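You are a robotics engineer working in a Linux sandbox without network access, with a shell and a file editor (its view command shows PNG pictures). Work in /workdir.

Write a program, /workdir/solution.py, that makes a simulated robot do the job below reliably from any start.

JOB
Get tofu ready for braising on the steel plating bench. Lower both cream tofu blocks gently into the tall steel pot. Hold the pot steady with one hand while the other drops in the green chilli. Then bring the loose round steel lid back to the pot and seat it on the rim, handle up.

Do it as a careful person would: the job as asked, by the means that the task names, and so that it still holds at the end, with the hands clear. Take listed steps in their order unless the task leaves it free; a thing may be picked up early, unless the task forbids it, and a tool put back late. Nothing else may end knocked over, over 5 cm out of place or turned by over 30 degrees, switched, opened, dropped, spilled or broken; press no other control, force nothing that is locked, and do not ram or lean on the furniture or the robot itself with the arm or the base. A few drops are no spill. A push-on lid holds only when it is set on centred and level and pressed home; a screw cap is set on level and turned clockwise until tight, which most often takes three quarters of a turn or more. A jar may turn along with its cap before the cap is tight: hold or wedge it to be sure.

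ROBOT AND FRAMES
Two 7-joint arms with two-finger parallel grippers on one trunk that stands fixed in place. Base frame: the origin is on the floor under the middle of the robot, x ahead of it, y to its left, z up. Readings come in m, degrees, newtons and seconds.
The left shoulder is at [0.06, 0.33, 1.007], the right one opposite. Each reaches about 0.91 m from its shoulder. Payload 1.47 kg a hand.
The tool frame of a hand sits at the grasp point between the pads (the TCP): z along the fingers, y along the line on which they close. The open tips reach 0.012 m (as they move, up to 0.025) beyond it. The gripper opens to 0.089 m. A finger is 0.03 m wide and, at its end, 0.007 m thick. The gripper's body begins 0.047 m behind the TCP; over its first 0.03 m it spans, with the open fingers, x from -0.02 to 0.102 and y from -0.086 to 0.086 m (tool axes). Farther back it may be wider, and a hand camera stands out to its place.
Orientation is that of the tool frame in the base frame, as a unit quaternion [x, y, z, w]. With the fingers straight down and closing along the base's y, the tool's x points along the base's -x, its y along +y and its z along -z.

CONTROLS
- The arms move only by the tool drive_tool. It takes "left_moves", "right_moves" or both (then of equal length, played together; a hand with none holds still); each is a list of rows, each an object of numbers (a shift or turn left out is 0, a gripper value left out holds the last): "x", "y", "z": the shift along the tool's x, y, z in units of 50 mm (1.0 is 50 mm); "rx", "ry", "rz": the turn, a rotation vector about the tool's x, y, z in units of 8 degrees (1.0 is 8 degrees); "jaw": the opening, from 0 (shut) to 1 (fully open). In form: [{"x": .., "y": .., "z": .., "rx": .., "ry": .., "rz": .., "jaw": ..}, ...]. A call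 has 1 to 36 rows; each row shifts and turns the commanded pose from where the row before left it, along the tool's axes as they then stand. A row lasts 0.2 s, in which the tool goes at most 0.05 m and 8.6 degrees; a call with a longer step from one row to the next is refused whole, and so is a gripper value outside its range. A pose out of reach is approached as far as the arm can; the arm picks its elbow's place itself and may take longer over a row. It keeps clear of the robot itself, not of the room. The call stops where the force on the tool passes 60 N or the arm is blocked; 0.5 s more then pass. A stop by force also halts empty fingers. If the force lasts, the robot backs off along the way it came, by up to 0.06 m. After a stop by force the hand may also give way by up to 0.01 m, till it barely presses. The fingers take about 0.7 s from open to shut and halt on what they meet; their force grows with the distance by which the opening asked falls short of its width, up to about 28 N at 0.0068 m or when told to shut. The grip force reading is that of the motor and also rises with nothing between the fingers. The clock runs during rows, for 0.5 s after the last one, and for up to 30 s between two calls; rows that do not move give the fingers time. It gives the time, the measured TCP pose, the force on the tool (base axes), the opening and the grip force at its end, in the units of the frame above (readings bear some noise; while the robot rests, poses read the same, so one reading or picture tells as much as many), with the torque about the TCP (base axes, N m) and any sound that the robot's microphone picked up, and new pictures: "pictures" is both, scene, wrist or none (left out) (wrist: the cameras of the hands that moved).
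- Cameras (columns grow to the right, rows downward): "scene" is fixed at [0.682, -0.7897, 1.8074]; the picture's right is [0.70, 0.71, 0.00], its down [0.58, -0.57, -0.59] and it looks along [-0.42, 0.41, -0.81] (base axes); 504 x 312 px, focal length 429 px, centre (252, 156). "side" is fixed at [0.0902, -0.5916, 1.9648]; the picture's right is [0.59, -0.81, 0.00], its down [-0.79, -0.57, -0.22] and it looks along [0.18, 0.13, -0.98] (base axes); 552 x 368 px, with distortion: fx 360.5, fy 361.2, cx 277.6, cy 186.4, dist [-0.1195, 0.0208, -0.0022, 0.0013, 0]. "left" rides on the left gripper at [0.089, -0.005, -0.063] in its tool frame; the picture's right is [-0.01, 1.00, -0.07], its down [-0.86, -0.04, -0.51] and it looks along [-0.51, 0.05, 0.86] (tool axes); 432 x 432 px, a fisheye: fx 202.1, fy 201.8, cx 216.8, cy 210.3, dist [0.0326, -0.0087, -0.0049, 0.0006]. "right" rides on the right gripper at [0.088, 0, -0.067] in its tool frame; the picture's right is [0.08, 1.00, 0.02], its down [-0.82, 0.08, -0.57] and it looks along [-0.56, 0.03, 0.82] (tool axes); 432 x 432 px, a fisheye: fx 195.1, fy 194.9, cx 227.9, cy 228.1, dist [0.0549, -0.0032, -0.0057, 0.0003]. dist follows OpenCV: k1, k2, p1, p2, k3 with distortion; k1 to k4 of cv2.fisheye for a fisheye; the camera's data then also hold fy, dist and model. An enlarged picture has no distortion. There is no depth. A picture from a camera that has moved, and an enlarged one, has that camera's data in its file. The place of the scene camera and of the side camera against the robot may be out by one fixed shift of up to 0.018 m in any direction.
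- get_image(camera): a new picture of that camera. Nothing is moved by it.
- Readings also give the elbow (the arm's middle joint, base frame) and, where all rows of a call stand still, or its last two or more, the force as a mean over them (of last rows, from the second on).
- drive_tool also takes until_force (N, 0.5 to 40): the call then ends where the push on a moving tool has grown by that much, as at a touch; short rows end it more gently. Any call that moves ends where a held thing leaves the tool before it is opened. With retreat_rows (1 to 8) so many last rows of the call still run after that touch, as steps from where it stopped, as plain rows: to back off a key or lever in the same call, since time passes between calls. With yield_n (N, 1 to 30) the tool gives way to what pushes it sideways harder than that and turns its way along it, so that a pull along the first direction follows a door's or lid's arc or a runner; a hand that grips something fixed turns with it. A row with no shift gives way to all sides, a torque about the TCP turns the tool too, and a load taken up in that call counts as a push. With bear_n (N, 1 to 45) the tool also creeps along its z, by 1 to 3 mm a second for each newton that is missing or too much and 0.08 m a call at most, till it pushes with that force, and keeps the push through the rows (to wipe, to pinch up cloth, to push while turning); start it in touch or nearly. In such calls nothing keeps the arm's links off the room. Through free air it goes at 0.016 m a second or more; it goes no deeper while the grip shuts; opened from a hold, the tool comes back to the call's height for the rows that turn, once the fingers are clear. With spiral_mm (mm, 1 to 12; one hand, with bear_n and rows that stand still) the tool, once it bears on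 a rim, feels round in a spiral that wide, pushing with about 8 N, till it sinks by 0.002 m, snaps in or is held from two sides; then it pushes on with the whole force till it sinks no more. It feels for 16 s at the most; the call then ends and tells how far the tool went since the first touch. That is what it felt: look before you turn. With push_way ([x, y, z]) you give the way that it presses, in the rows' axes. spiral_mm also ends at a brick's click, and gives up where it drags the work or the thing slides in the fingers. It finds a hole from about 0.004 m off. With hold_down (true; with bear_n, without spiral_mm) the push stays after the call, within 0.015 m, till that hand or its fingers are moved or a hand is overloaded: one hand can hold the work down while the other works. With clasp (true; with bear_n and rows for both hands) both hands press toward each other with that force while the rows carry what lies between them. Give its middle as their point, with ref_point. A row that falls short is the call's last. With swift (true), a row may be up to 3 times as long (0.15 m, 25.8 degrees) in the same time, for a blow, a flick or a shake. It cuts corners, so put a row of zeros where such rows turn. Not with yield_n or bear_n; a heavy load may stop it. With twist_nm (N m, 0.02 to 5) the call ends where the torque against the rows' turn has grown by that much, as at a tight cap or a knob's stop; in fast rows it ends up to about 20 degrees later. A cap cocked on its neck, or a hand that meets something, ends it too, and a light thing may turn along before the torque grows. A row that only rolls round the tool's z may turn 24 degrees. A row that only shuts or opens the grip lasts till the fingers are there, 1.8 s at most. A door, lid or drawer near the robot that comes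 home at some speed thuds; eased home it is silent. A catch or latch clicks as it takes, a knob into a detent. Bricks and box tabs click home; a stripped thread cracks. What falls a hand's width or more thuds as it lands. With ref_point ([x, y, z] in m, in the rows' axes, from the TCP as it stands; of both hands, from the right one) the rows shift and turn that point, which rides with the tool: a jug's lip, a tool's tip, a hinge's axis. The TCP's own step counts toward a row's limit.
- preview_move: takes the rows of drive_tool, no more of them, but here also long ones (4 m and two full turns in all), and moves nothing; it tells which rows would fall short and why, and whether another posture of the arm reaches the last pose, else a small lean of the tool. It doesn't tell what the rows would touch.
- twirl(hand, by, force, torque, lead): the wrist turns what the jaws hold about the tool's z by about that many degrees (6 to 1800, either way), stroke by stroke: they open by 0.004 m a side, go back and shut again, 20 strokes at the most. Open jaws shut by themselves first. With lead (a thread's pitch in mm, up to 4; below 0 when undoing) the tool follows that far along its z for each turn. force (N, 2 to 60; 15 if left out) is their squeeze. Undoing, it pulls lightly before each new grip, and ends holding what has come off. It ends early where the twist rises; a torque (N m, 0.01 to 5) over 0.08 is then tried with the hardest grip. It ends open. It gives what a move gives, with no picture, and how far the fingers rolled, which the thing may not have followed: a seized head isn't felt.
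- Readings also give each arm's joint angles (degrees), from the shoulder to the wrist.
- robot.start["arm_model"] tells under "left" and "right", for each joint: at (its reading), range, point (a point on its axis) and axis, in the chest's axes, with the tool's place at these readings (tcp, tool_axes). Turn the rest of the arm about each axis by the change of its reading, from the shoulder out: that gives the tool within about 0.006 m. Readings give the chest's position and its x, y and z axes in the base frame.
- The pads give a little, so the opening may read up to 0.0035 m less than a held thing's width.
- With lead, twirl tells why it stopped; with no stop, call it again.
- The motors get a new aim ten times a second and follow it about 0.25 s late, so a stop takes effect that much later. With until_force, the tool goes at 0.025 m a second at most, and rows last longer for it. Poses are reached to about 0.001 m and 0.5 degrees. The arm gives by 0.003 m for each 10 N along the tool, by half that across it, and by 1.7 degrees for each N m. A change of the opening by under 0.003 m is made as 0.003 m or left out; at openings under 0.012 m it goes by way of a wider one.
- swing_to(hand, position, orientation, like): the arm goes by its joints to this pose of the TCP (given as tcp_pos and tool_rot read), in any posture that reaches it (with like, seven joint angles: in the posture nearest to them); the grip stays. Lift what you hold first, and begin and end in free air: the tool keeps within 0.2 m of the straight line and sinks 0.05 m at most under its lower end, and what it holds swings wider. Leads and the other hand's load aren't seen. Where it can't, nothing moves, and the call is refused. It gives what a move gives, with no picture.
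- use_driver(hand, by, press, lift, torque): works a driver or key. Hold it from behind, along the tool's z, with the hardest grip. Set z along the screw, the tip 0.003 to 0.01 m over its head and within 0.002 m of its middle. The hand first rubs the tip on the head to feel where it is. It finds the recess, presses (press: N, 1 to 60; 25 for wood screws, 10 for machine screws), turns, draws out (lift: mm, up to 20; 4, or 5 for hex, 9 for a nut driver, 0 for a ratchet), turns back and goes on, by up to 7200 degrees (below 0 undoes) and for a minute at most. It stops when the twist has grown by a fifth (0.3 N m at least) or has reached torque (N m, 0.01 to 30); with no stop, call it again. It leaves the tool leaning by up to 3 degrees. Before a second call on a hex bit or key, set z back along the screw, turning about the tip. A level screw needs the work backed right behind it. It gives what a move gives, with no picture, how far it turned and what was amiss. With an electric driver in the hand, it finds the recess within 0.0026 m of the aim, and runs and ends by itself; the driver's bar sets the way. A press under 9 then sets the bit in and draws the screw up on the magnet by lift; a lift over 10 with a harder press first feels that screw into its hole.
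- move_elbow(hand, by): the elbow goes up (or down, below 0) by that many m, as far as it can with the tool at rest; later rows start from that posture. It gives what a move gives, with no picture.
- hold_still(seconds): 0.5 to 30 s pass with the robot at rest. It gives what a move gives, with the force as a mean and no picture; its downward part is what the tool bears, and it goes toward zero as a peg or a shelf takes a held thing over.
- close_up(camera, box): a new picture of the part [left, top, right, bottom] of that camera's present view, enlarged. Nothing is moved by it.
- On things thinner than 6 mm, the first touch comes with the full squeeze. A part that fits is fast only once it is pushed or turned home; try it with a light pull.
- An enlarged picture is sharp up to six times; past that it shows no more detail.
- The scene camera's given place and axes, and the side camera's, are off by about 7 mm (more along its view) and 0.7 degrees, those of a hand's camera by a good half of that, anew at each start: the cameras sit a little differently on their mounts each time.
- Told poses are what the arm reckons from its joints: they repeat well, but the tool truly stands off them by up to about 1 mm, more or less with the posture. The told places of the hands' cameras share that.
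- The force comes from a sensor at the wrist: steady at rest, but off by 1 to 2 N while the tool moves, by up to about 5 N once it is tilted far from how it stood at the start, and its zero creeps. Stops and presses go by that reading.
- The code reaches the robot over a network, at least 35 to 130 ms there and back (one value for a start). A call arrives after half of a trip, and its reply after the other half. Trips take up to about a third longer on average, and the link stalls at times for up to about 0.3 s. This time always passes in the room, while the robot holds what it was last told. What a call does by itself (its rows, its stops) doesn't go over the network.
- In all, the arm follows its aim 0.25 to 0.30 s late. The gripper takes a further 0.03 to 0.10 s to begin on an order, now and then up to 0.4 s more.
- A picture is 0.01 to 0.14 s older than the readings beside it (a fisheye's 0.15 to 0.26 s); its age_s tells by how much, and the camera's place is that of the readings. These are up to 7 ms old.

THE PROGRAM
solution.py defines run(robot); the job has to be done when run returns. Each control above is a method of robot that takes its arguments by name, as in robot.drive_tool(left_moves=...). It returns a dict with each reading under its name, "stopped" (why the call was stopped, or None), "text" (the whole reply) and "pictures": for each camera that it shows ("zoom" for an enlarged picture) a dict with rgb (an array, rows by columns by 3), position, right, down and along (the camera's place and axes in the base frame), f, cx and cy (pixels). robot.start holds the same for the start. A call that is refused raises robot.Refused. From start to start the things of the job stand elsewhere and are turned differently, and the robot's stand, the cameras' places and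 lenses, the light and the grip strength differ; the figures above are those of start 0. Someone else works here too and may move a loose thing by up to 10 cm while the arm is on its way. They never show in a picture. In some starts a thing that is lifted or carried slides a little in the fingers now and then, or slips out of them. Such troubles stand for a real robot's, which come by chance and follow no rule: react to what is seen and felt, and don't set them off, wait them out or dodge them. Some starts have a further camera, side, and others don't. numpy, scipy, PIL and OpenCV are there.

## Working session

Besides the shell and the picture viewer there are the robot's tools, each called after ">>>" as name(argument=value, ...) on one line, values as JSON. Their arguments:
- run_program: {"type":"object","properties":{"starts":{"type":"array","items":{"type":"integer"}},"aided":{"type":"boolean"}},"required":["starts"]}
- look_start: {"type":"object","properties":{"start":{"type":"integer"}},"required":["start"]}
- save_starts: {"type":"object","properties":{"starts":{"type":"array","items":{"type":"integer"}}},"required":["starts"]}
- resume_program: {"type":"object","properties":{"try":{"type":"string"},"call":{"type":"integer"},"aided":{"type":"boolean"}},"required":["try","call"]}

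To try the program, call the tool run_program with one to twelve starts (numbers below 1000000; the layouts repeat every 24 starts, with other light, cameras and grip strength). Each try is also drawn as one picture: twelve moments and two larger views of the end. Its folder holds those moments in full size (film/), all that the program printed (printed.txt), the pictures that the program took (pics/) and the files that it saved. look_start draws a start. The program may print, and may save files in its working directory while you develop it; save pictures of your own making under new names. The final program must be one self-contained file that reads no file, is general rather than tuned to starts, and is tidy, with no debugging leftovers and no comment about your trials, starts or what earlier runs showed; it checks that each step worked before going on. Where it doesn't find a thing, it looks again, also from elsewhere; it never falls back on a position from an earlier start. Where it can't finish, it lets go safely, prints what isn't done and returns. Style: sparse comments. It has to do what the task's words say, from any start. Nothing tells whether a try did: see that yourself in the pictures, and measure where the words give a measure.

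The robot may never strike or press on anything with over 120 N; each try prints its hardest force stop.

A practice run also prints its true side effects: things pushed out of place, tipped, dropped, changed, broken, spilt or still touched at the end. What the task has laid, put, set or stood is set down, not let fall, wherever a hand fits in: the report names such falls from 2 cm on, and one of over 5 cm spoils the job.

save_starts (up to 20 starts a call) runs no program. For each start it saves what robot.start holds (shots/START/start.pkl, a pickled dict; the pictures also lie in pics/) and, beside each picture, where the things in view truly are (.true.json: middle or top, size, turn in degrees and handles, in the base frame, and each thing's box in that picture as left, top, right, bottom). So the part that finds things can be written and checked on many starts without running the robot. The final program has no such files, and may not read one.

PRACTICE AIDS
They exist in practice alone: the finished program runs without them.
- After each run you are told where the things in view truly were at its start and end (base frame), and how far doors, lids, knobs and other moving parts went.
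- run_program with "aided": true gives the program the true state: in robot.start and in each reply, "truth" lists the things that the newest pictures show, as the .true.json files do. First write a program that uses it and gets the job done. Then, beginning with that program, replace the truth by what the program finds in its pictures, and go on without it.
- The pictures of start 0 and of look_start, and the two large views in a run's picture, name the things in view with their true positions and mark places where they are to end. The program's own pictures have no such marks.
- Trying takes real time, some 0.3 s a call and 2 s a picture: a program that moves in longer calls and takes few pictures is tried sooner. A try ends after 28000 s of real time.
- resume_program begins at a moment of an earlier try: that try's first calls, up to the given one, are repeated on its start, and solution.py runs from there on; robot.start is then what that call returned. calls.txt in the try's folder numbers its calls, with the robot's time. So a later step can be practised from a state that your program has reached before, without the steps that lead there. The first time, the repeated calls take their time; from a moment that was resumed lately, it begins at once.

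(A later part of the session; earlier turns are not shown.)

>>> run_program(starts=[0,1,2,3,4,5,6,8,9,10,16,21], aided=true)

```text
start 0: the program crashed; ended at 14 s after 1 calls; force stops 0; side effects: none; picture: runs/038_start0/film.png
truly, at the start (base frame, m): tofu block middle [0.524, -0.366, 0.834]; soup pot middle [0.385, -0.459, 0.909], turned 83.0 degrees; tofu block middle [0.623, -0.277, 0.834]; chilli middle [0.562, -0.183, 0.829], turned -128.0 degrees; pot lid middle [0.065, -0.669, 0.839], turned -112.0 degrees
truly, at the end (base frame, m): tofu block middle [0.524, -0.366, 0.834]; soup pot middle [0.385, -0.459, 0.909], turned 83.0 degrees; tofu block middle [0.623, -0.277, 0.834]; chilli middle [0.562, -0.183, 0.829], turned -128.0 degrees; pot lid middle [0.065, -0.669, 0.839], turned -112.0 degrees
tolist(),
    ~~~~~~~~~~~~~~^^^^^^^^^^^^^^^^^^^^^^^^^^^^^^^^^^^^^^^^^^^^^^^^^^^^^^^^^^^^^^^^^^^^^^^^^^^^^^^
                   orientation=Rotation.from_matrix(goal[:3, :3]).as_quat().tolist())
                   ^^^^^^^^^^^^^^^^^^^^^^^^^^^^^^^^^^^^^^^^^^^^^^^^^^^^^^^^^^^^^^^^^^
  File "solution.py", line 1888, in g
    if after: after(r, x, *a, **k)
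              ~~~~~^^^^^^^^^^^^^^^
  File "solution.py", line 1902, in _call
    log('%d %.0fs %s %s%s F%s g%.1f/%.1f q%s %s' % (N[0], r['clock'], _where(), h[0], [round(v, 4) for v in r[h + '_tcp_pos']], r[h + '_ft_force'], 1000 * r[h + '_finger_gap'], r[h + '_finger_force'],
    ~~~^^^^^^^^^^^^^^^^^^^^^^^^^^^^^^^^^^^^^^^^^^^^^^^^^^^^^^^^^^^^^^^^^^^^^^^^^^^^^^^^^^^^^^^^^^^^^^^^^^^^^^^^^^^^^^^^^^^^^^^^^^^^^^^^^^^^^^^^^^^^^^^^^^^^^^^^^^^^^^^^^^^^^^^^^^^^^^^^^^^^^^^^^^^^^^^^^
        [int(v) for v in r[h + '_joint angles']], (r['stopped'] or '').split('): ')[-1].split(';')[0].replace('the force on the tool changed by as much as was asked', 'TOUCH')))
        ^^^^^^^^^^^^^^^^^^^^^^^^^^^^^^^^^^^^^^^^^^^^^^^^^^^^^^^^^^^^^^^^^^^^^^^^^^^^^^^^^^^^^^^^^^^^^^^^^^^^^^^^^^^^^^^^^^^^^^^^^^^^^^^^^^^^^^^^^^^^^^^^^^^^^^^^^^^^^^^^^^^^^^^^^
  File "solution.py", line 1881, in log
    def log(*a): print(*a, file=LOG)
                 ~~~~~^^^^^^^^^^^^^^
TypeError: print() got an unexpected keyword argument 'file'

During handling of the above exception, another exception occurred:

Traceback (most recent call last):
  File "solution.py", line 1928, in run
    log(traceback.format_exc()[-900:]); print(traceback.format_exc().splitlines()[-1])
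    ~~~^^^^^^^^^^^^^^^^^^^^^^^^^^^^^^^
  File "solution.py", line 1881, in log
    def log(*a): print(*a, file=LOG)
                 ~~~~~^^^^^^^^^^^^^^
TypeError: print() got an unexpected keyword argument 'file'

During handling of the above exception, another exception occurred:

Traceback (most recent call last):
  File "solution.py", line 1932, in run
    pickle.dump(REC, open('rec.pkl', 'wb')); log('cpu', time.process_time())
                                             ~~~^^^^^^^^^^^^^^^^^^^^^^^^^^^^
  File "solution.py", line 1881, in log
    def log(*a): print(*a, file=LOG)
                 ~~~~~^^^^^^^^^^^^^^
TypeError: print() got an unexpected keyword argument 'file'

start 1: the program crashed; ended at 13 s after 1 calls; force stops 0; side effects: none; picture: runs/038_start1/film.png
truly, at the start (base frame, m): tofu block middle [0.534, -0.345, 0.827]; soup pot middle [0.403, -0.518, 0.902], turned 144.0 degrees; tofu block middle [0.629, -0.252, 0.827]; chilli middle [0.536, -0.165, 0.822], turned -124.0 degrees; pot lid middle [0.159, -0.637, 0.832], turned 115.0 degrees
truly, at the end (base frame, m): tofu block middle [0.534, -0.345, 0.827]; soup pot middle [0.403, -0.518, 0.902], turned 144.0 degrees; tofu block middle [0.629, -0.252, 0.827]; chilli middle [0.536, -0.165, 0.822], turned -124.0 degrees; pot lid middle [0.159, -0.637, 0.832], turned 115.0 degrees
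tolist(),
    ~~~~~~~~~~~~~~^^^^^^^^^^^^^^^^^^^^^^^^^^^^^^^^^^^^^^^^^^^^^^^^^^^^^^^^^^^^^^^^^^^^^^^^^^^^^^^
                   orientation=Rotation.from_matrix(goal[:3, :3]).as_quat().tolist())
                   ^^^^^^^^^^^^^^^^^^^^^^^^^^^^^^^^^^^^^^^^^^^^^^^^^^^^^^^^^^^^^^^^^^
  File "solution.py", line 1888, in g
    if after: after(r, x, *a, **k)
              ~~~~~^^^^^^^^^^^^^^^
  File "solution.py", line 1902, in _call
    log('%d %.0fs %s %s%s F%s g%.1f/%.1f q%s %s' % (N[0], r['clock'], _where(), h[0], [round(v, 4) for v in r[h + '_tcp_pos']], r[h + '_ft_force'], 1000 * r[h + '_finger_gap'], r[h + '_finger_force'],
    ~~~^^^^^^^^^^^^^^^^^^^^^^^^^^^^^^^^^^^^^^^^^^^^^^^^^^^^^^^^^^^^^^^^^^^^^^^^^^^^^^^^^^^^^^^^^^^^^^^^^^^^^^^^^^^^^^^^^^^^^^^^^^^^^^^^^^^^^^^^^^^^^^^^^^^^^^^^^^^^^^^^^^^^^^^^^^^^^^^^^^^^^^^^^^^^^^^^^
        [int(v) for v in r[h + '_joint angles']], (r['stopped'] or '').split('): ')[-1].split(';')[0].replace('the force on the tool changed by as much as was asked', 'TOUCH')))
        ^^^^^^^^^^^^^^^^^^^^^^^^^^^^^^^^^^^^^^^^^^^^^^^^^^^^^^^^^^^^^^^^^^^^^^^^^^^^^^^^^^^^^^^^^^^^^^^^^^^^^^^^^^^^^^^^^^^^^^^^^^^^^^^^^^^^^^^^^^^^^^^^^^^^^^^^^^^^^^^^^^^^^^^^^
  File "solution.py", line 1881, in log
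    def log(*a): print(*a, file=LOG)
                 ~~~~~^^^^^^^^^^^^^^
TypeError: print() got an unexpected keyword argument 'file'

During handling of the above exception, another exception occurred:

Traceback (most recent call last):
  File "solution.py", line 1928, in run
    log(traceback.format_exc()[-900:]); print(traceback.format_exc().splitlines()[-1])
    ~~~^^^^^^^^^^^^^^^^^^^^^^^^^^^^^^^
  File "solution.py", line 1881, in log
    def log(*a): print(*a, file=LOG)
                 ~~~~~^^^^^^^^^^^^^^
TypeError: print() got an unexpected keyword argument 'file'

During handling of the above exception, another exception occurred:

Traceback (most recent call last):
  File "solution.py", line 1932, in run
    pickle.dump(REC, open('rec.pkl', 'wb')); log('cpu', time.process_time())
                                             ~~~^^^^^^^^^^^^^^^^^^^^^^^^^^^^
  File "solution.py", line 1881, in log
    def log(*a): print(*a, file=LOG)
                 ~~~~~^^^^^^^^^^^^^^
TypeError: print() got an unexpected keyword argument 'file'

start 2: the program crashed; ended at 14 s after 1 calls; force stops 0; side effects: none; picture: runs/038_start2/film.png
truly, at the start (base frame, m): tofu block middle [0.541, -0.309, 0.84]; soup pot middle [0.426, -0.439, 0.915], turned -35.0 degrees; tofu block middle [0.634, -0.218, 0.84]; chilli middle [0.583, -0.355, 0.835], turned -139.0 degrees; pot lid middle [0.076, -0.688, 0.846], turned -39.0 degrees
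truly, at the end (base frame, m): tofu block middle [0.541, -0.309, 0.84]; soup pot middle [0.426, -0.439, 0.915], turned -35.0 degrees; tofu block middle [0.634, -0.218, 0.84]; chilli middle [0.583, -0.355, 0.835], turned -139.0 degrees; pot lid middle [0.076, -0.688, 0.846], turned -39.0 degrees
tolist(),
    ~~~~~~~~~~~~~~^^^^^^^^^^^^^^^^^^^^^^^^^^^^^^^^^^^^^^^^^^^^^^^^^^^^^^^^^^^^^^^^^^^^^^^^^^^^^^^
                   orientation=Rotation.from_matrix(goal[:3, :3]).as_quat().tolist())
                   ^^^^^^^^^^^^^^^^^^^^^^^^^^^^^^^^^^^^^^^^^^^^^^^^^^^^^^^^^^^^^^^^^^
  File "solution.py", line 1888, in g
    if after: after(r, x, *a, **k)
              ~~~~~^^^^^^^^^^^^^^^
  File "solution.py", line 1902, in _call
    log('%d %.0fs %s %s%s F%s g%.1f/%.1f q%s %s' % (N[0], r['clock'], _where(), h[0], [round(v, 4) for v in r[h + '_tcp_pos']], r[h + '_ft_force'], 1000 * r[h + '_finger_gap'], r[h + '_finger_force'],
    ~~~^^^^^^^^^^^^^^^^^^^^^^^^^^^^^^^^^^^^^^^^^^^^^^^^^^^^^^^^^^^^^^^^^^^^^^^^^^^^^^^^^^^^^^^^^^^^^^^^^^^^^^^^^^^^^^^^^^^^^^^^^^^^^^^^^^^^^^^^^^^^^^^^^^^^^^^^^^^^^^^^^^^^^^^^^^^^^^^^^^^^^^^^^^^^^^^^^
        [int(v) for v in r[h + '_joint angles']], (r['stopped'] or '').split('): ')[-1].split(';')[0].replace('the force on the tool changed by as much as was asked', 'TOUCH')))
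        ^^^^^^^^^^^^^^^^^^^^^^^^^^^^^^^^^^^^^^^^^^^^^^^^^^^^^^^^^^^^^^^^^^^^^^^^^^^^^^^^^^^^^^^^^^^^^^^^^^^^^^^^^^^^^^^^^^^^^^^^^^^^^^^^^^^^^^^^^^^^^^^^^^^^^^^^^^^^^^^^^^^^^^^^^
  File "solution.py", line 1881, in log
    def log(*a): print(*a, file=LOG)
                 ~~~~~^^^^^^^^^^^^^^
TypeError: print() got an unexpected keyword argument 'file'

During handling of the above exception, another exception occurred:

Traceback (most recent call last):
  File "solution.py", line 1928, in run
    log(traceback.format_exc()[-900:]); print(traceback.format_exc().splitlines()[-1])
    ~~~^^^^^^^^^^^^^^^^^^^^^^^^^^^^^^^
  File "solution.py", line 1881, in log
    def log(*a): print(*a, file=LOG)
                 ~~~~~^^^^^^^^^^^^^^
TypeError: print() got an unexpected keyword argument 'file'

During handling of the above exception, another exception occurred:

Traceback (most recent call last):
  File "solution.py", line 1932, in run
    pickle.dump(REC, open('rec.pkl', 'wb')); log('cpu', time.process_time())
                                             ~~~^^^^^^^^^^^^^^^^^^^^^^^^^^^^
  File "solution.py", line 1881, in log
    def log(*a): print(*a, file=LOG)
                 ~~~~~^^^^^^^^^^^^^^
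TypeError: print() got an unexpected keyword argument 'file'

start 3: the program crashed; ended at 14 s after 1 calls; force stops 0; side effects: none; picture: runs/038_start3/film.png
truly, at the start (base frame, m): tofu block middle [0.557, -0.275, 0.833]; soup pot middle [0.424, -0.371, 0.908], turned 125.0 degrees; tofu block middle [0.644, -0.175, 0.833]; chilli middle [0.56, -0.065, 0.828], turned 129.0 degrees; pot lid middle [0.262, -0.527, 0.838], turned 159.0 degrees
truly, at the end (base frame, m): tofu block middle [0.557, -0.275, 0.833]; soup pot middle [0.424, -0.371, 0.908], turned 125.0 degrees; tofu block middle [0.644, -0.175, 0.833]; chilli middle [0.56, -0.065, 0.828], turned 129.0 degrees; pot lid middle [0.262, -0.527, 0.838], turned 159.0 degrees
tolist(),
    ~~~~~~~~~~~~~~^^^^^^^^^^^^^^^^^^^^^^^^^^^^^^^^^^^^^^^^^^^^^^^^^^^^^^^^^^^^^^^^^^^^^^^^^^^^^^^
                   orientation=Rotation.from_matrix(goal[:3, :3]).as_quat().tolist())
                   ^^^^^^^^^^^^^^^^^^^^^^^^^^^^^^^^^^^^^^^^^^^^^^^^^^^^^^^^^^^^^^^^^^
  File "solution.py", line 1888, in g
    if after: after(r, x, *a, **k)
              ~~~~~^^^^^^^^^^^^^^^
  File "solution.py", line 1902, in _call
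    log('%d %.0fs %s %s%s F%s g%.1f/%.1f q%s %s' % (N[0], r['clock'], _where(), h[0], [round(v, 4) for v in r[h + '_tcp_pos']], r[h + '_ft_force'], 1000 * r[h + '_finger_gap'], r[h + '_finger_force'],
    ~~~^^^^^^^^^^^^^^^^^^^^^^^^^^^^^^^^^^^^^^^^^^^^^^^^^^^^^^^^^^^^^^^^^^^^^^^^^^^^^^^^^^^^^^^^^^^^^^^^^^^^^^^^^^^^^^^^^^^^^^^^^^^^^^^^^^^^^^^^^^^^^^^^^^^^^^^^^^^^^^^^^^^^^^^^^^^^^^^^^^^^^^^^^^^^^^^^^
        [int(v) for v in r[h + '_joint angles']], (r['stopped'] or '').split('): ')[-1].split(';')[0].replace('the force on the tool changed by as much as was asked', 'TOUCH')))
        ^^^^^^^^^^^^^^^^^^^^^^^^^^^^^^^^^^^^^^^^^^^^^^^^^^^^^^^^^^^^^^^^^^^^^^^^^^^^^^^^^^^^^^^^^^^^^^^^^^^^^^^^^^^^^^^^^^^^^^^^^^^^^^^^^^^^^^^^^^^^^^^^^^^^^^^^^^^^^^^^^^^^^^^^^
  File "solution.py", line 1881, in log
    def log(*a): print(*a, file=LOG)
                 ~~~~~^^^^^^^^^^^^^^
TypeError: print() got an unexpected keyword argument 'file'

During handling of the above exception, another exception occurred:

Traceback (most recent call last):
  File "solution.py", line 1928, in run
    log(traceback.format_exc()[-900:]); print(traceback.format_exc().splitlines()[-1])
    ~~~^^^^^^^^^^^^^^^^^^^^^^^^^^^^^^^
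  File "solution.py", line 1881, in log
    def log(*a): print(*a, file=LOG)
                 ~~~~~^^^^^^^^^^^^^^
TypeError: print() got an unexpected keyword argument 'file'

During handling of the above exception, another exception occurred:

Traceback (most recent call last):
  File "solution.py", line 1932, in run
    pickle.dump(REC, open('rec.pkl', 'wb')); log('cpu', time.process_time())
                                             ~~~^^^^^^^^^^^^^^^^^^^^^^^^^^^^
  File "solution.py", line 1881, in log
    def log(*a): print(*a, file=LOG)
                 ~~~~~^^^^^^^^^^^^^^
TypeError: print() got an unexpected keyword argument 'file'

start 4: the program crashed; ended at 14 s after 1 calls; force stops 0; side effects: none; picture: runs/038_start4/film.png
truly, at the start (base frame, m): tofu block middle [0.57, -0.334, 0.831]; soup pot middle [0.427, -0.389, 0.906], turned -38.0 degrees; tofu block middle [0.657, -0.239, 0.832]; chilli middle [0.671, -0.092, 0.826], turned -168.0 degrees; pot lid middle [0.208, -0.606, 0.836], turned -66.0 degrees
truly, at the end (base frame, m): tofu block middle [0.57, -0.334, 0.831]; soup pot middle [0.427, -0.389, 0.906], turned -38.0 degrees; tofu block middle [0.657, -0.239, 0.832]; chilli middle [0.671, -0.092, 0.826], turned -168.0 degrees; pot lid middle [0.208, -0.606, 0.836], turned -66.0 degrees
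tolist(),
    ~~~~~~~~~~~~~~^^^^^^^^^^^^^^^^^^^^^^^^^^^^^^^^^^^^^^^^^^^^^^^^^^^^^^^^^^^^^^^^^^^^^^^^^^^^^^^
                   orientation=Rotation.from_matrix(goal[:3, :3]).as_quat().tolist())
                   ^^^^^^^^^^^^^^^^^^^^^^^^^^^^^^^^^^^^^^^^^^^^^^^^^^^^^^^^^^^^^^^^^^
  File "solution.py", line 1888, in g
    if after: after(r, x, *a, **k)
              ~~~~~^^^^^^^^^^^^^^^
  File "solution.py", line 1902, in _call
    log('%d %.0fs %s %s%s F%s g%.1f/%.1f q%s %s' % (N[0], r['clock'], _where(), h[0], [round(v, 4) for v in r[h + '_tcp_pos']], r[h + '_ft_force'], 1000 * r[h + '_finger_gap'], r[h + '_finger_force'],
    ~~~^^^^^^^^^^^^^^^^^^^^^^^^^^^^^^^^^^^^^^^^^^^^^^^^^^^^^^^^^^^^^^^^^^^^^^^^^^^^^^^^^^^^^^^^^^^^^^^^^^^^^^^^^^^^^^^^^^^^^^^^^^^^^^^^^^^^^^^^^^^^^^^^^^^^^^^^^^^^^^^^^^^^^^^^^^^^^^^^^^^^^^^^^^^^^^^^^
        [int(v) for v in r[h + '_joint angles']], (r['stopped'] or '').split('): ')[-1].split(';')[0].replace('the force on the tool changed by as much as was asked', 'TOUCH')))
        ^^^^^^^^^^^^^^^^^^^^^^^^^^^^^^^^^^^^^^^^^^^^^^^^^^^^^^^^^^^^^^^^^^^^^^^^^^^^^^^^^^^^^^^^^^^^^^^^^^^^^^^^^^^^^^^^^^^^^^^^^^^^^^^^^^^^^^^^^^^^^^^^^^^^^^^^^^^^^^^^^^^^^^^^^
  File "solution.py", line 1881, in log
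    def log(*a): print(*a, file=LOG)
                 ~~~~~^^^^^^^^^^^^^^
TypeError: print() got an unexpected keyword argument 'file'

During handling of the above exception, another exception occurred:

Traceback (most recent call last):
  File "solution.py", line 1928, in run
    log(traceback.format_exc()[-900:]); print(traceback.format_exc().splitlines()[-1])
    ~~~^^^^^^^^^^^^^^^^^^^^^^^^^^^^^^^
  File "solution.py", line 1881, in log
    def log(*a): print(*a, file=LOG)
                 ~~~~~^^^^^^^^^^^^^^
TypeError: print() got an unexpected keyword argument 'file'

During handling of the above exception, another exception occurred:

Traceback (most recent call last):
  File "solution.py", line 1932, in run
    pickle.dump(REC, open('rec.pkl', 'wb')); log('cpu', time.process_time())
                                             ~~~^^^^^^^^^^^^^^^^^^^^^^^^^^^^
  File "solution.py", line 1881, in log
    def log(*a): print(*a, file=LOG)
                 ~~~~~^^^^^^^^^^^^^^
TypeError: print() got an unexpected keyword argument 'file'

start 5: the program crashed; ended at 14 s after 1 calls; force stops 0; side effects: none; picture: runs/038_start5/film.png
truly, at the start (base frame, m): tofu block middle [0.546, -0.352, 0.826]; soup pot middle [0.402, -0.486, 0.901], turned -34.0 degrees; tofu block middle [0.642, -0.262, 0.826]; chilli middle [0.44, -0.276, 0.821], turned 25.0 degrees; pot lid middle [0.114, -0.615, 0.831], turned 137.0 degrees
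truly, at the end (base frame, m): tofu block middle [0.546, -0.352, 0.826]; soup pot middle [0.402, -0.486, 0.901], turned -34.0 degrees; tofu block middle [0.642, -0.262, 0.826]; chilli middle [0.44, -0.276, 0.821], turned 25.0 degrees; pot lid middle [0.114, -0.615, 0.831], turned 137.0 degrees
tolist(),
    ~~~~~~~~~~~~~~^^^^^^^^^^^^^^^^^^^^^^^^^^^^^^^^^^^^^^^^^^^^^^^^^^^^^^^^^^^^^^^^^^^^^^^^^^^^^^^
                   orientation=Rotation.from_matrix(goal[:3, :3]).as_quat().tolist())
                   ^^^^^^^^^^^^^^^^^^^^^^^^^^^^^^^^^^^^^^^^^^^^^^^^^^^^^^^^^^^^^^^^^^
  File "solution.py", line 1888, in g
    if after: after(r, x, *a, **k)
              ~~~~~^^^^^^^^^^^^^^^
  File "solution.py", line 1902, in _call
    log('%d %.0fs %s %s%s F%s g%.1f/%.1f q%s %s' % (N[0], r['clock'], _where(), h[0], [round(v, 4) for v in r[h + '_tcp_pos']], r[h + '_ft_force'], 1000 * r[h + '_finger_gap'], r[h + '_finger_force'],
    ~~~^^^^^^^^^^^^^^^^^^^^^^^^^^^^^^^^^^^^^^^^^^^^^^^^^^^^^^^^^^^^^^^^^^^^^^^^^^^^^^^^^^^^^^^^^^^^^^^^^^^^^^^^^^^^^^^^^^^^^^^^^^^^^^^^^^^^^^^^^^^^^^^^^^^^^^^^^^^^^^^^^^^^^^^^^^^^^^^^^^^^^^^^^^^^^^^^^
        [int(v) for v in r[h + '_joint angles']], (r['stopped'] or '').split('): ')[-1].split(';')[0].replace('the force on the tool changed by as much as was asked', 'TOUCH')))
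        ^^^^^^^^^^^^^^^^^^^^^^^^^^^^^^^^^^^^^^^^^^^^^^^^^^^^^^^^^^^^^^^^^^^^^^^^^^^^^^^^^^^^^^^^^^^^^^^^^^^^^^^^^^^^^^^^^^^^^^^^^^^^^^^^^^^^^^^^^^^^^^^^^^^^^^^^^^^^^^^^^^^^^^^^^
  File "solution.py", line 1881, in log
    def log(*a): print(*a, file=LOG)
                 ~~~~~^^^^^^^^^^^^^^
TypeError: print() got an unexpected keyword argument 'file'

During handling of the above exception, another exception occurred:

Traceback (most recent call last):
  File "solution.py", line 1928, in run
    log(traceback.format_exc()[-900:]); print(traceback.format_exc().splitlines()[-1])
    ~~~^^^^^^^^^^^^^^^^^^^^^^^^^^^^^^^
  File "solution.py", line 1881, in log
    def log(*a): print(*a, file=LOG)
                 ~~~~~^^^^^^^^^^^^^^
TypeError: print() got an unexpected keyword argument 'file'

During handling of the above exception, another exception occurred:

Traceback (most recent call last):
  File "solution.py", line 1932, in run
    pickle.dump(REC, open('rec.pkl', 'wb')); log('cpu', time.process_time())
                                             ~~~^^^^^^^^^^^^^^^^^^^^^^^^^^^^
  File "solution.py", line 1881, in log
    def log(*a): print(*a, file=LOG)
                 ~~~~~^^^^^^^^^^^^^^
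TypeError: print() got an unexpected keyword argument 'file'

start 6: the program crashed; ended at 14 s after 1 calls; force stops 0; side effects: none; picture: runs/038_start6/film.png
truly, at the start (base frame, m): tofu block middle [0.576, -0.309, 0.83]; soup pot middle [0.415, -0.459, 0.905], turned 151.0 degrees; tofu block middle [0.667, -0.217, 0.83]; chilli middle [0.747, -0.196, 0.825], turned -11.0 degrees; pot lid middle [0.114, -0.646, 0.835], turned -147.0 degrees
truly, at the end (base frame, m): tofu block middle [0.576, -0.309, 0.83]; soup pot middle [0.415, -0.459, 0.905], turned 151.0 degrees; tofu block middle [0.667, -0.217, 0.83]; chilli middle [0.747, -0.196, 0.825], turned -11.0 degrees; pot lid middle [0.114, -0.646, 0.835], turned -147.0 degrees
tolist(),
    ~~~~~~~~~~~~~~^^^^^^^^^^^^^^^^^^^^^^^^^^^^^^^^^^^^^^^^^^^^^^^^^^^^^^^^^^^^^^^^^^^^^^^^^^^^^^^
                   orientation=Rotation.from_matrix(goal[:3, :3]).as_quat().tolist())
                   ^^^^^^^^^^^^^^^^^^^^^^^^^^^^^^^^^^^^^^^^^^^^^^^^^^^^^^^^^^^^^^^^^^
  File "solution.py", line 1888, in g
    if after: after(r, x, *a, **k)
              ~~~~~^^^^^^^^^^^^^^^
  File "solution.py", line 1902, in _call
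    log('%d %.0fs %s %s%s F%s g%.1f/%.1f q%s %s' % (N[0], r['clock'], _where(), h[0], [round(v, 4) for v in r[h + '_tcp_pos']], r[h + '_ft_force'], 1000 * r[h + '_finger_gap'], r[h + '_finger_force'],
    ~~~^^^^^^^^^^^^^^^^^^^^^^^^^^^^^^^^^^^^^^^^^^^^^^^^^^^^^^^^^^^^^^^^^^^^^^^^^^^^^^^^^^^^^^^^^^^^^^^^^^^^^^^^^^^^^^^^^^^^^^^^^^^^^^^^^^^^^^^^^^^^^^^^^^^^^^^^^^^^^^^^^^^^^^^^^^^^^^^^^^^^^^^^^^^^^^^^^
        [int(v) for v in r[h + '_joint angles']], (r['stopped'] or '').split('): ')[-1].split(';')[0].replace('the force on the tool changed by as much as was asked', 'TOUCH')))
        ^^^^^^^^^^^^^^^^^^^^^^^^^^^^^^^^^^^^^^^^^^^^^^^^^^^^^^^^^^^^^^^^^^^^^^^^^^^^^^^^^^^^^^^^^^^^^^^^^^^^^^^^^^^^^^^^^^^^^^^^^^^^^^^^^^^^^^^^^^^^^^^^^^^^^^^^^^^^^^^^^^^^^^^^^
  File "solution.py", line 1881, in log
    def log(*a): print(*a, file=LOG)
                 ~~~~~^^^^^^^^^^^^^^
TypeError: print() got an unexpected keyword argument 'file'

During handling of the above exception, another exception occurred:

Traceback (most recent call last):
  File "solution.py", line 1928, in run
    log(traceback.format_exc()[-900:]); print(traceback.format_exc().splitlines()[-1])
    ~~~^^^^^^^^^^^^^^^^^^^^^^^^^^^^^^^
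  File "solution.py", line 1881, in log
    def log(*a): print(*a, file=LOG)
                 ~~~~~^^^^^^^^^^^^^^
TypeError: print() got an unexpected keyword argument 'file'

During handling of the above exception, another exception occurred:

Traceback (most recent call last):
  File "solution.py", line 1932, in run
    pickle.dump(REC, open('rec.pkl', 'wb')); log('cpu', time.process_time())
                                             ~~~^^^^^^^^^^^^^^^^^^^^^^^^^^^^
  File "solution.py", line 1881, in log
    def log(*a): print(*a, file=LOG)
                 ~~~~~^^^^^^^^^^^^^^
TypeError: print() got an unexpected keyword argument 'file'

start 8: the program crashed; ended at 14 s after 1 calls; force stops 0; side effects: none; picture: runs/038_start8/film.png
truly, at the start (base frame, m): tofu block middle [0.547, -0.304, 0.835]; soup pot middle [0.452, -0.454, 0.91], turned 123.0 degrees; tofu block middle [0.632, -0.207, 0.836]; chilli middle [0.573, -0.16, 0.83], turned 24.0 degrees; pot lid middle [0.146, -0.641, 0.84], turned -106.0 degrees
truly, at the end (base frame, m): tofu block middle [0.547, -0.304, 0.835]; soup pot middle [0.452, -0.454, 0.91], turned 123.0 degrees; tofu block middle [0.632, -0.207, 0.836]; chilli middle [0.573, -0.16, 0.83], turned 24.0 degrees; pot lid middle [0.146, -0.641, 0.84], turned -106.0 degrees
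tolist(),
    ~~~~~~~~~~~~~~^^^^^^^^^^^^^^^^^^^^^^^^^^^^^^^^^^^^^^^^^^^^^^^^^^^^^^^^^^^^^^^^^^^^^^^^^^^^^^^
                   orientation=Rotation.from_matrix(goal[:3, :3]).as_quat().tolist())
                   ^^^^^^^^^^^^^^^^^^^^^^^^^^^^^^^^^^^^^^^^^^^^^^^^^^^^^^^^^^^^^^^^^^
  File "solution.py", line 1888, in g
    if after: after(r, x, *a, **k)
              ~~~~~^^^^^^^^^^^^^^^
  File "solution.py", line 1902, in _call
    log('%d %.0fs %s %s%s F%s g%.1f/%.1f q%s %s' % (N[0], r['clock'], _where(), h[0], [round(v, 4) for v in r[h + '_tcp_pos']], r[h + '_ft_force'], 1000 * r[h + '_finger_gap'], r[h + '_finger_force'],
    ~~~^^^^^^^^^^^^^^^^^^^^^^^^^^^^^^^^^^^^^^^^^^^^^^^^^^^^^^^^^^^^^^^^^^^^^^^^^^^^^^^^^^^^^^^^^^^^^^^^^^^^^^^^^^^^^^^^^^^^^^^^^^^^^^^^^^^^^^^^^^^^^^^^^^^^^^^^^^^^^^^^^^^^^^^^^^^^^^^^^^^^^^^^^^^^^^^^^
        [int(v) for v in r[h + '_joint angles']], (r['stopped'] or '').split('): ')[-1].split(';')[0].replace('the force on the tool changed by as much as was asked', 'TOUCH')))
        ^^^^^^^^^^^^^^^^^^^^^^^^^^^^^^^^^^^^^^^^^^^^^^^^^^^^^^^^^^^^^^^^^^^^^^^^^^^^^^^^^^^^^^^^^^^^^^^^^^^^^^^^^^^^^^^^^^^^^^^^^^^^^^^^^^^^^^^^^^^^^^^^^^^^^^^^^^^^^^^^^^^^^^^^^
  File "solution.py", line 1881, in log
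    def log(*a): print(*a, file=LOG)
                 ~~~~~^^^^^^^^^^^^^^
TypeError: print() got an unexpected keyword argument 'file'

During handling of the above exception, another exception occurred:

Traceback (most recent call last):
  File "solution.py", line 1928, in run
    log(traceback.format_exc()[-900:]); print(traceback.format_exc().splitlines()[-1])
    ~~~^^^^^^^^^^^^^^^^^^^^^^^^^^^^^^^
  File "solution.py", line 1881, in log
    def log(*a): print(*a, file=LOG)
                 ~~~~~^^^^^^^^^^^^^^
TypeError: print() got an unexpected keyword argument 'file'

During handling of the above exception, another exception occurred:

Traceback (most recent call last):
  File "solution.py", line 1932, in run
    pickle.dump(REC, open('rec.pkl', 'wb')); log('cpu', time.process_time())
                                             ~~~^^^^^^^^^^^^^^^^^^^^^^^^^^^^
  File "solution.py", line 1881, in log
    def log(*a): print(*a, file=LOG)
                 ~~~~~^^^^^^^^^^^^^^
TypeError: print() got an unexpected keyword argument 'file'

start 9: the program crashed; ended at 15 s after 1 calls; force stops 0; side effects: none; picture: runs/038_start9/film.png
truly, at the start (base frame, m): tofu block middle [0.519, -0.336, 0.827]; soup pot middle [0.409, -0.483, 0.902], turned 29.0 degrees; tofu block middle [0.611, -0.24, 0.827]; chilli middle [0.524, -0.222, 0.822], turned -56.0 degrees; pot lid middle [0.102, -0.614, 0.832], turned 131.0 degrees; takeaway tray middle [0.307, -0.758, 0.836], turned -136.0 degrees
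truly, at the end (base frame, m): tofu block middle [0.519, -0.336, 0.827]; soup pot middle [0.409, -0.483, 0.902], turned 29.0 degrees; tofu block middle [0.611, -0.24, 0.827]; chilli middle [0.524, -0.222, 0.822], turned -56.0 degrees; pot lid middle [0.102, -0.614, 0.832], turned 131.0 degrees; takeaway tray middle [0.307, -0.758, 0.836], turned -136.0 degrees
tolist(),
    ~~~~~~~~~~~~~~^^^^^^^^^^^^^^^^^^^^^^^^^^^^^^^^^^^^^^^^^^^^^^^^^^^^^^^^^^^^^^^^^^^^^^^^^^^^^^^
                   orientation=Rotation.from_matrix(goal[:3, :3]).as_quat().tolist())
                   ^^^^^^^^^^^^^^^^^^^^^^^^^^^^^^^^^^^^^^^^^^^^^^^^^^^^^^^^^^^^^^^^^^
  File "solution.py", line 1888, in g
    if after: after(r, x, *a, **k)
              ~~~~~^^^^^^^^^^^^^^^
  File "solution.py", line 1902, in _call
    log('%d %.0fs %s %s%s F%s g%.1f/%.1f q%s %s' % (N[0], r['clock'], _where(), h[0], [round(v, 4) for v in r[h + '_tcp_pos']], r[h + '_ft_force'], 1000 * r[h + '_finger_gap'], r[h + '_finger_force'],
    ~~~^^^^^^^^^^^^^^^^^^^^^^^^^^^^^^^^^^^^^^^^^^^^^^^^^^^^^^^^^^^^^^^^^^^^^^^^^^^^^^^^^^^^^^^^^^^^^^^^^^^^^^^^^^^^^^^^^^^^^^^^^^^^^^^^^^^^^^^^^^^^^^^^^^^^^^^^^^^^^^^^^^^^^^^^^^^^^^^^^^^^^^^^^^^^^^^^^
        [int(v) for v in r[h + '_joint angles']], (r['stopped'] or '').split('): ')[-1].split(';')[0].replace('the force on the tool changed by as much as was asked', 'TOUCH')))
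        ^^^^^^^^^^^^^^^^^^^^^^^^^^^^^^^^^^^^^^^^^^^^^^^^^^^^^^^^^^^^^^^^^^^^^^^^^^^^^^^^^^^^^^^^^^^^^^^^^^^^^^^^^^^^^^^^^^^^^^^^^^^^^^^^^^^^^^^^^^^^^^^^^^^^^^^^^^^^^^^^^^^^^^^^^
  File "solution.py", line 1881, in log
    def log(*a): print(*a, file=LOG)
                 ~~~~~^^^^^^^^^^^^^^
TypeError: print() got an unexpected keyword argument 'file'

During handling of the above exception, another exception occurred:

Traceback (most recent call last):
  File "solution.py", line 1928, in run
    log(traceback.format_exc()[-900:]); print(traceback.format_exc().splitlines()[-1])
    ~~~^^^^^^^^^^^^^^^^^^^^^^^^^^^^^^^
  File "solution.py", line 1881, in log
    def log(*a): print(*a, file=LOG)
                 ~~~~~^^^^^^^^^^^^^^
TypeError: print() got an unexpected keyword argument 'file'

During handling of the above exception, another exception occurred:

Traceback (most recent call last):
  File "solution.py", line 1932, in run
    pickle.dump(REC, open('rec.pkl', 'wb')); log('cpu', time.process_time())
                                             ~~~^^^^^^^^^^^^^^^^^^^^^^^^^^^^
  File "solution.py", line 1881, in log
    def log(*a): print(*a, file=LOG)
                 ~~~~~^^^^^^^^^^^^^^
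TypeError: print() got an unexpected keyword argument 'file'

start 10: the program crashed; ended at 14 s after 1 calls; force stops 0; side effects: none; picture: runs/038_start10/film.png
truly, at the start (base frame, m): tofu block middle [0.533, -0.396, 0.828]; soup pot middle [0.418, -0.536, 0.903], turned 128.0 degrees; tofu block middle [0.633, -0.31, 0.828]; chilli middle [0.514, -0.474, 0.823], turned -63.0 degrees; pot lid middle [0.157, -0.61, 0.833], turned -172.0 degrees
truly, at the end (base frame, m): tofu block middle [0.533, -0.396, 0.828]; soup pot middle [0.418, -0.536, 0.903], turned 128.0 degrees; tofu block middle [0.633, -0.31, 0.828]; chilli middle [0.514, -0.474, 0.823], turned -63.0 degrees; pot lid middle [0.157, -0.61, 0.833], turned -172.0 degrees
tolist(),
    ~~~~~~~~~~~~~~^^^^^^^^^^^^^^^^^^^^^^^^^^^^^^^^^^^^^^^^^^^^^^^^^^^^^^^^^^^^^^^^^^^^^^^^^^^^^^^
                   orientation=Rotation.from_matrix(goal[:3, :3]).as_quat().tolist())
                   ^^^^^^^^^^^^^^^^^^^^^^^^^^^^^^^^^^^^^^^^^^^^^^^^^^^^^^^^^^^^^^^^^^
  File "solution.py", line 1888, in g
    if after: after(r, x, *a, **k)
              ~~~~~^^^^^^^^^^^^^^^
  File "solution.py", line 1902, in _call
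    log('%d %.0fs %s %s%s F%s g%.1f/%.1f q%s %s' % (N[0], r['clock'], _where(), h[0], [round(v, 4) for v in r[h + '_tcp_pos']], r[h + '_ft_force'], 1000 * r[h + '_finger_gap'], r[h + '_finger_force'],
    ~~~^^^^^^^^^^^^^^^^^^^^^^^^^^^^^^^^^^^^^^^^^^^^^^^^^^^^^^^^^^^^^^^^^^^^^^^^^^^^^^^^^^^^^^^^^^^^^^^^^^^^^^^^^^^^^^^^^^^^^^^^^^^^^^^^^^^^^^^^^^^^^^^^^^^^^^^^^^^^^^^^^^^^^^^^^^^^^^^^^^^^^^^^^^^^^^^^^
        [int(v) for v in r[h + '_joint angles']], (r['stopped'] or '').split('): ')[-1].split(';')[0].replace('the force on the tool changed by as much as was asked', 'TOUCH')))
        ^^^^^^^^^^^^^^^^^^^^^^^^^^^^^^^^^^^^^^^^^^^^^^^^^^^^^^^^^^^^^^^^^^^^^^^^^^^^^^^^^^^^^^^^^^^^^^^^^^^^^^^^^^^^^^^^^^^^^^^^^^^^^^^^^^^^^^^^^^^^^^^^^^^^^^^^^^^^^^^^^^^^^^^^^
  File "solution.py", line 1881, in log
    def log(*a): print(*a, file=LOG)
                 ~~~~~^^^^^^^^^^^^^^
TypeError: print() got an unexpected keyword argument 'file'

During handling of the above exception, another exception occurred:

Traceback (most recent call last):
  File "solution.py", line 1928, in run
    log(traceback.format_exc()[-900:]); print(traceback.format_exc().splitlines()[-1])
    ~~~^^^^^^^^^^^^^^^^^^^^^^^^^^^^^^^
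  File "solution.py", line 1881, in log
    def log(*a): print(*a, file=LOG)
                 ~~~~~^^^^^^^^^^^^^^
TypeError: print() got an unexpected keyword argument 'file'

During handling of the above exception, another exception occurred:

Traceback (most recent call last):
  File "solution.py", line 1932, in run
    pickle.dump(REC, open('rec.pkl', 'wb')); log('cpu', time.process_time())
                                             ~~~^^^^^^^^^^^^^^^^^^^^^^^^^^^^
  File "solution.py", line 1881, in log
    def log(*a): print(*a, file=LOG)
                 ~~~~~^^^^^^^^^^^^^^
TypeError: print() got an unexpected keyword argument 'file'

start 16: the program crashed; ended at 14 s after 1 calls; force stops 0; side effects: none; picture: runs/038_start16/film.png
truly, at the start (base frame, m): tofu block middle [0.706, -0.182, 0.826]; soup pot middle [0.538, -0.264, 0.901], turned -167.0 degrees; tofu block middle [0.797, -0.091, 0.827]; chilli middle [0.707, -0.029, 0.821], turned 128.0 degrees; pot lid middle [0.272, -0.491, 0.832], turned -42.0 degrees
truly, at the end (base frame, m): tofu block middle [0.706, -0.182, 0.826]; soup pot middle [0.538, -0.264, 0.901], turned -167.0 degrees; tofu block middle [0.797, -0.091, 0.827]; chilli middle [0.707, -0.029, 0.821], turned 128.0 degrees; pot lid middle [0.272, -0.491, 0.832], turned -42.0 degrees
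tolist(),
    ~~~~~~~~~~~~~~^^^^^^^^^^^^^^^^^^^^^^^^^^^^^^^^^^^^^^^^^^^^^^^^^^^^^^^^^^^^^^^^^^^^^^^^^^^^^^^
                   orientation=Rotation.from_matrix(goal[:3, :3]).as_quat().tolist())
                   ^^^^^^^^^^^^^^^^^^^^^^^^^^^^^^^^^^^^^^^^^^^^^^^^^^^^^^^^^^^^^^^^^^
  File "solution.py", line 1888, in g
    if after: after(r, x, *a, **k)
              ~~~~~^^^^^^^^^^^^^^^
  File "solution.py", line 1902, in _call
    log('%d %.0fs %s %s%s F%s g%.1f/%.1f q%s %s' % (N[0], r['clock'], _where(), h[0], [round(v, 4) for v in r[h + '_tcp_pos']], r[h + '_ft_force'], 1000 * r[h + '_finger_gap'], r[h + '_finger_force'],
    ~~~^^^^^^^^^^^^^^^^^^^^^^^^^^^^^^^^^^^^^^^^^^^^^^^^^^^^^^^^^^^^^^^^^^^^^^^^^^^^^^^^^^^^^^^^^^^^^^^^^^^^^^^^^^^^^^^^^^^^^^^^^^^^^^^^^^^^^^^^^^^^^^^^^^^^^^^^^^^^^^^^^^^^^^^^^^^^^^^^^^^^^^^^^^^^^^^^^
        [int(v) for v in r[h + '_joint angles']], (r['stopped'] or '').split('): ')[-1].split(';')[0].replace('the force on the tool changed by as much as was asked', 'TOUCH')))
        ^^^^^^^^^^^^^^^^^^^^^^^^^^^^^^^^^^^^^^^^^^^^^^^^^^^^^^^^^^^^^^^^^^^^^^^^^^^^^^^^^^^^^^^^^^^^^^^^^^^^^^^^^^^^^^^^^^^^^^^^^^^^^^^^^^^^^^^^^^^^^^^^^^^^^^^^^^^^^^^^^^^^^^^^^
  File "solution.py", line 1881, in log
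    def log(*a): print(*a, file=LOG)
                 ~~~~~^^^^^^^^^^^^^^
TypeError: print() got an unexpected keyword argument 'file'

During handling of the above exception, another exception occurred:

Traceback (most recent call last):
  File "solution.py", line 1928, in run
    log(traceback.format_exc()[-900:]); print(traceback.format_exc().splitlines()[-1])
    ~~~^^^^^^^^^^^^^^^^^^^^^^^^^^^^^^^
  File "solution.py", line 1881, in log
    def log(*a): print(*a, file=LOG)
                 ~~~~~^^^^^^^^^^^^^^
TypeError: print() got an unexpected keyword argument 'file'

During handling of the above exception, another exception occurred:

Traceback (most recent call last):
  File "solution.py", line 1932, in run
    pickle.dump(REC, open('rec.pkl', 'wb')); log('cpu', time.process_time())
                                             ~~~^^^^^^^^^^^^^^^^^^^^^^^^^^^^
  File "solution.py", line 1881, in log
    def log(*a): print(*a, file=LOG)
                 ~~~~~^^^^^^^^^^^^^^
TypeError: print() got an unexpected keyword argument 'file'

start 21: the program crashed; ended at 15 s after 1 calls; force stops 0; side effects: none; picture: runs/038_start21/film.png
truly, at the start (base frame, m): tofu block middle [0.348, -0.633, 0.844]; soup pot middle [0.152, -0.574, 0.919], turned 117.0 degrees; tofu block middle [0.477, -0.648, 0.844]; chilli middle [0.596, -0.58, 0.839], turned 58.0 degrees; pot lid middle [-0.066, -0.524, 0.849], turned 176.0 degrees
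truly, at the end (base frame, m): tofu block middle [0.348, -0.633, 0.844]; soup pot middle [0.152, -0.574, 0.919], turned 117.0 degrees; tofu block middle [0.477, -0.648, 0.844]; chilli middle [0.596, -0.58, 0.839], turned 58.0 degrees; pot lid middle [-0.066, -0.524, 0.849], turned 176.0 degrees
tolist(),
    ~~~~~~~~~~~~~~^^^^^^^^^^^^^^^^^^^^^^^^^^^^^^^^^^^^^^^^^^^^^^^^^^^^^^^^^^^^^^^^^^^^^^^^^^^^^^^
                   orientation=Rotation.from_matrix(goal[:3, :3]).as_quat().tolist())
                   ^^^^^^^^^^^^^^^^^^^^^^^^^^^^^^^^^^^^^^^^^^^^^^^^^^^^^^^^^^^^^^^^^^
  File "solution.py", line 1888, in g
    if after: after(r, x, *a, **k)
              ~~~~~^^^^^^^^^^^^^^^
  File "solution.py", line 1902, in _call
    log('%d %.0fs %s %s%s F%s g%.1f/%.1f q%s %s' % (N[0], r['clock'], _where(), h[0], [round(v, 4) for v in r[h + '_tcp_pos']], r[h + '_ft_force'], 1000 * r[h + '_finger_gap'], r[h + '_finger_force'],
    ~~~^^^^^^^^^^^^^^^^^^^^^^^^^^^^^^^^^^^^^^^^^^^^^^^^^^^^^^^^^^^^^^^^^^^^^^^^^^^^^^^^^^^^^^^^^^^^^^^^^^^^^^^^^^^^^^^^^^^^^^^^^^^^^^^^^^^^^^^^^^^^^^^^^^^^^^^^^^^^^^^^^^^^^^^^^^^^^^^^^^^^^^^^^^^^^^^^^
        [int(v) for v in r[h + '_joint angles']], (r['stopped'] or '').split('): ')[-1].split(';')[0].replace('the force on the tool changed by as much as was asked', 'TOUCH')))
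        ^^^^^^^^^^^^^^^^^^^^^^^^^^^^^^^^^^^^^^^^^^^^^^^^^^^^^^^^^^^^^^^^^^^^^^^^^^^^^^^^^^^^^^^^^^^^^^^^^^^^^^^^^^^^^^^^^^^^^^^^^^^^^^^^^^^^^^^^^^^^^^^^^^^^^^^^^^^^^^^^^^^^^^^^^
  File "solution.py", line 1881, in log
    def log(*a): print(*a, file=LOG)
                 ~~~~~^^^^^^^^^^^^^^
TypeError: print() got an unexpected keyword argument 'file'

During handling of the above exception, another exception occurred:

Traceback (most recent call last):
  File "solution.py", line 1928, in run
    log(traceback.format_exc()[-900:]); print(traceback.format_exc().splitlines()[-1])
    ~~~^^^^^^^^^^^^^^^^^^^^^^^^^^^^^^^
  File "solution.py", line 1881, in log
    def log(*a): print(*a, file=LOG)
                 ~~~~~^^^^^^^^^^^^^^
TypeError: print() got an unexpected keyword argument 'file'

During handling of the above exception, another exception occurred:

Traceback (most recent call last):
  File "solution.py", line 1932, in run
    pickle.dump(REC, open('rec.pkl', 'wb')); log('cpu', time.process_time())
                                             ~~~^^^^^^^^^^^^^^^^^^^^^^^^^^^^
  File "solution.py", line 1881, in log
    def log(*a): print(*a, file=LOG)
                 ~~~~~^^^^^^^^^^^^^^
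TypeError: print() got an unexpected keyword argument 'file'
```

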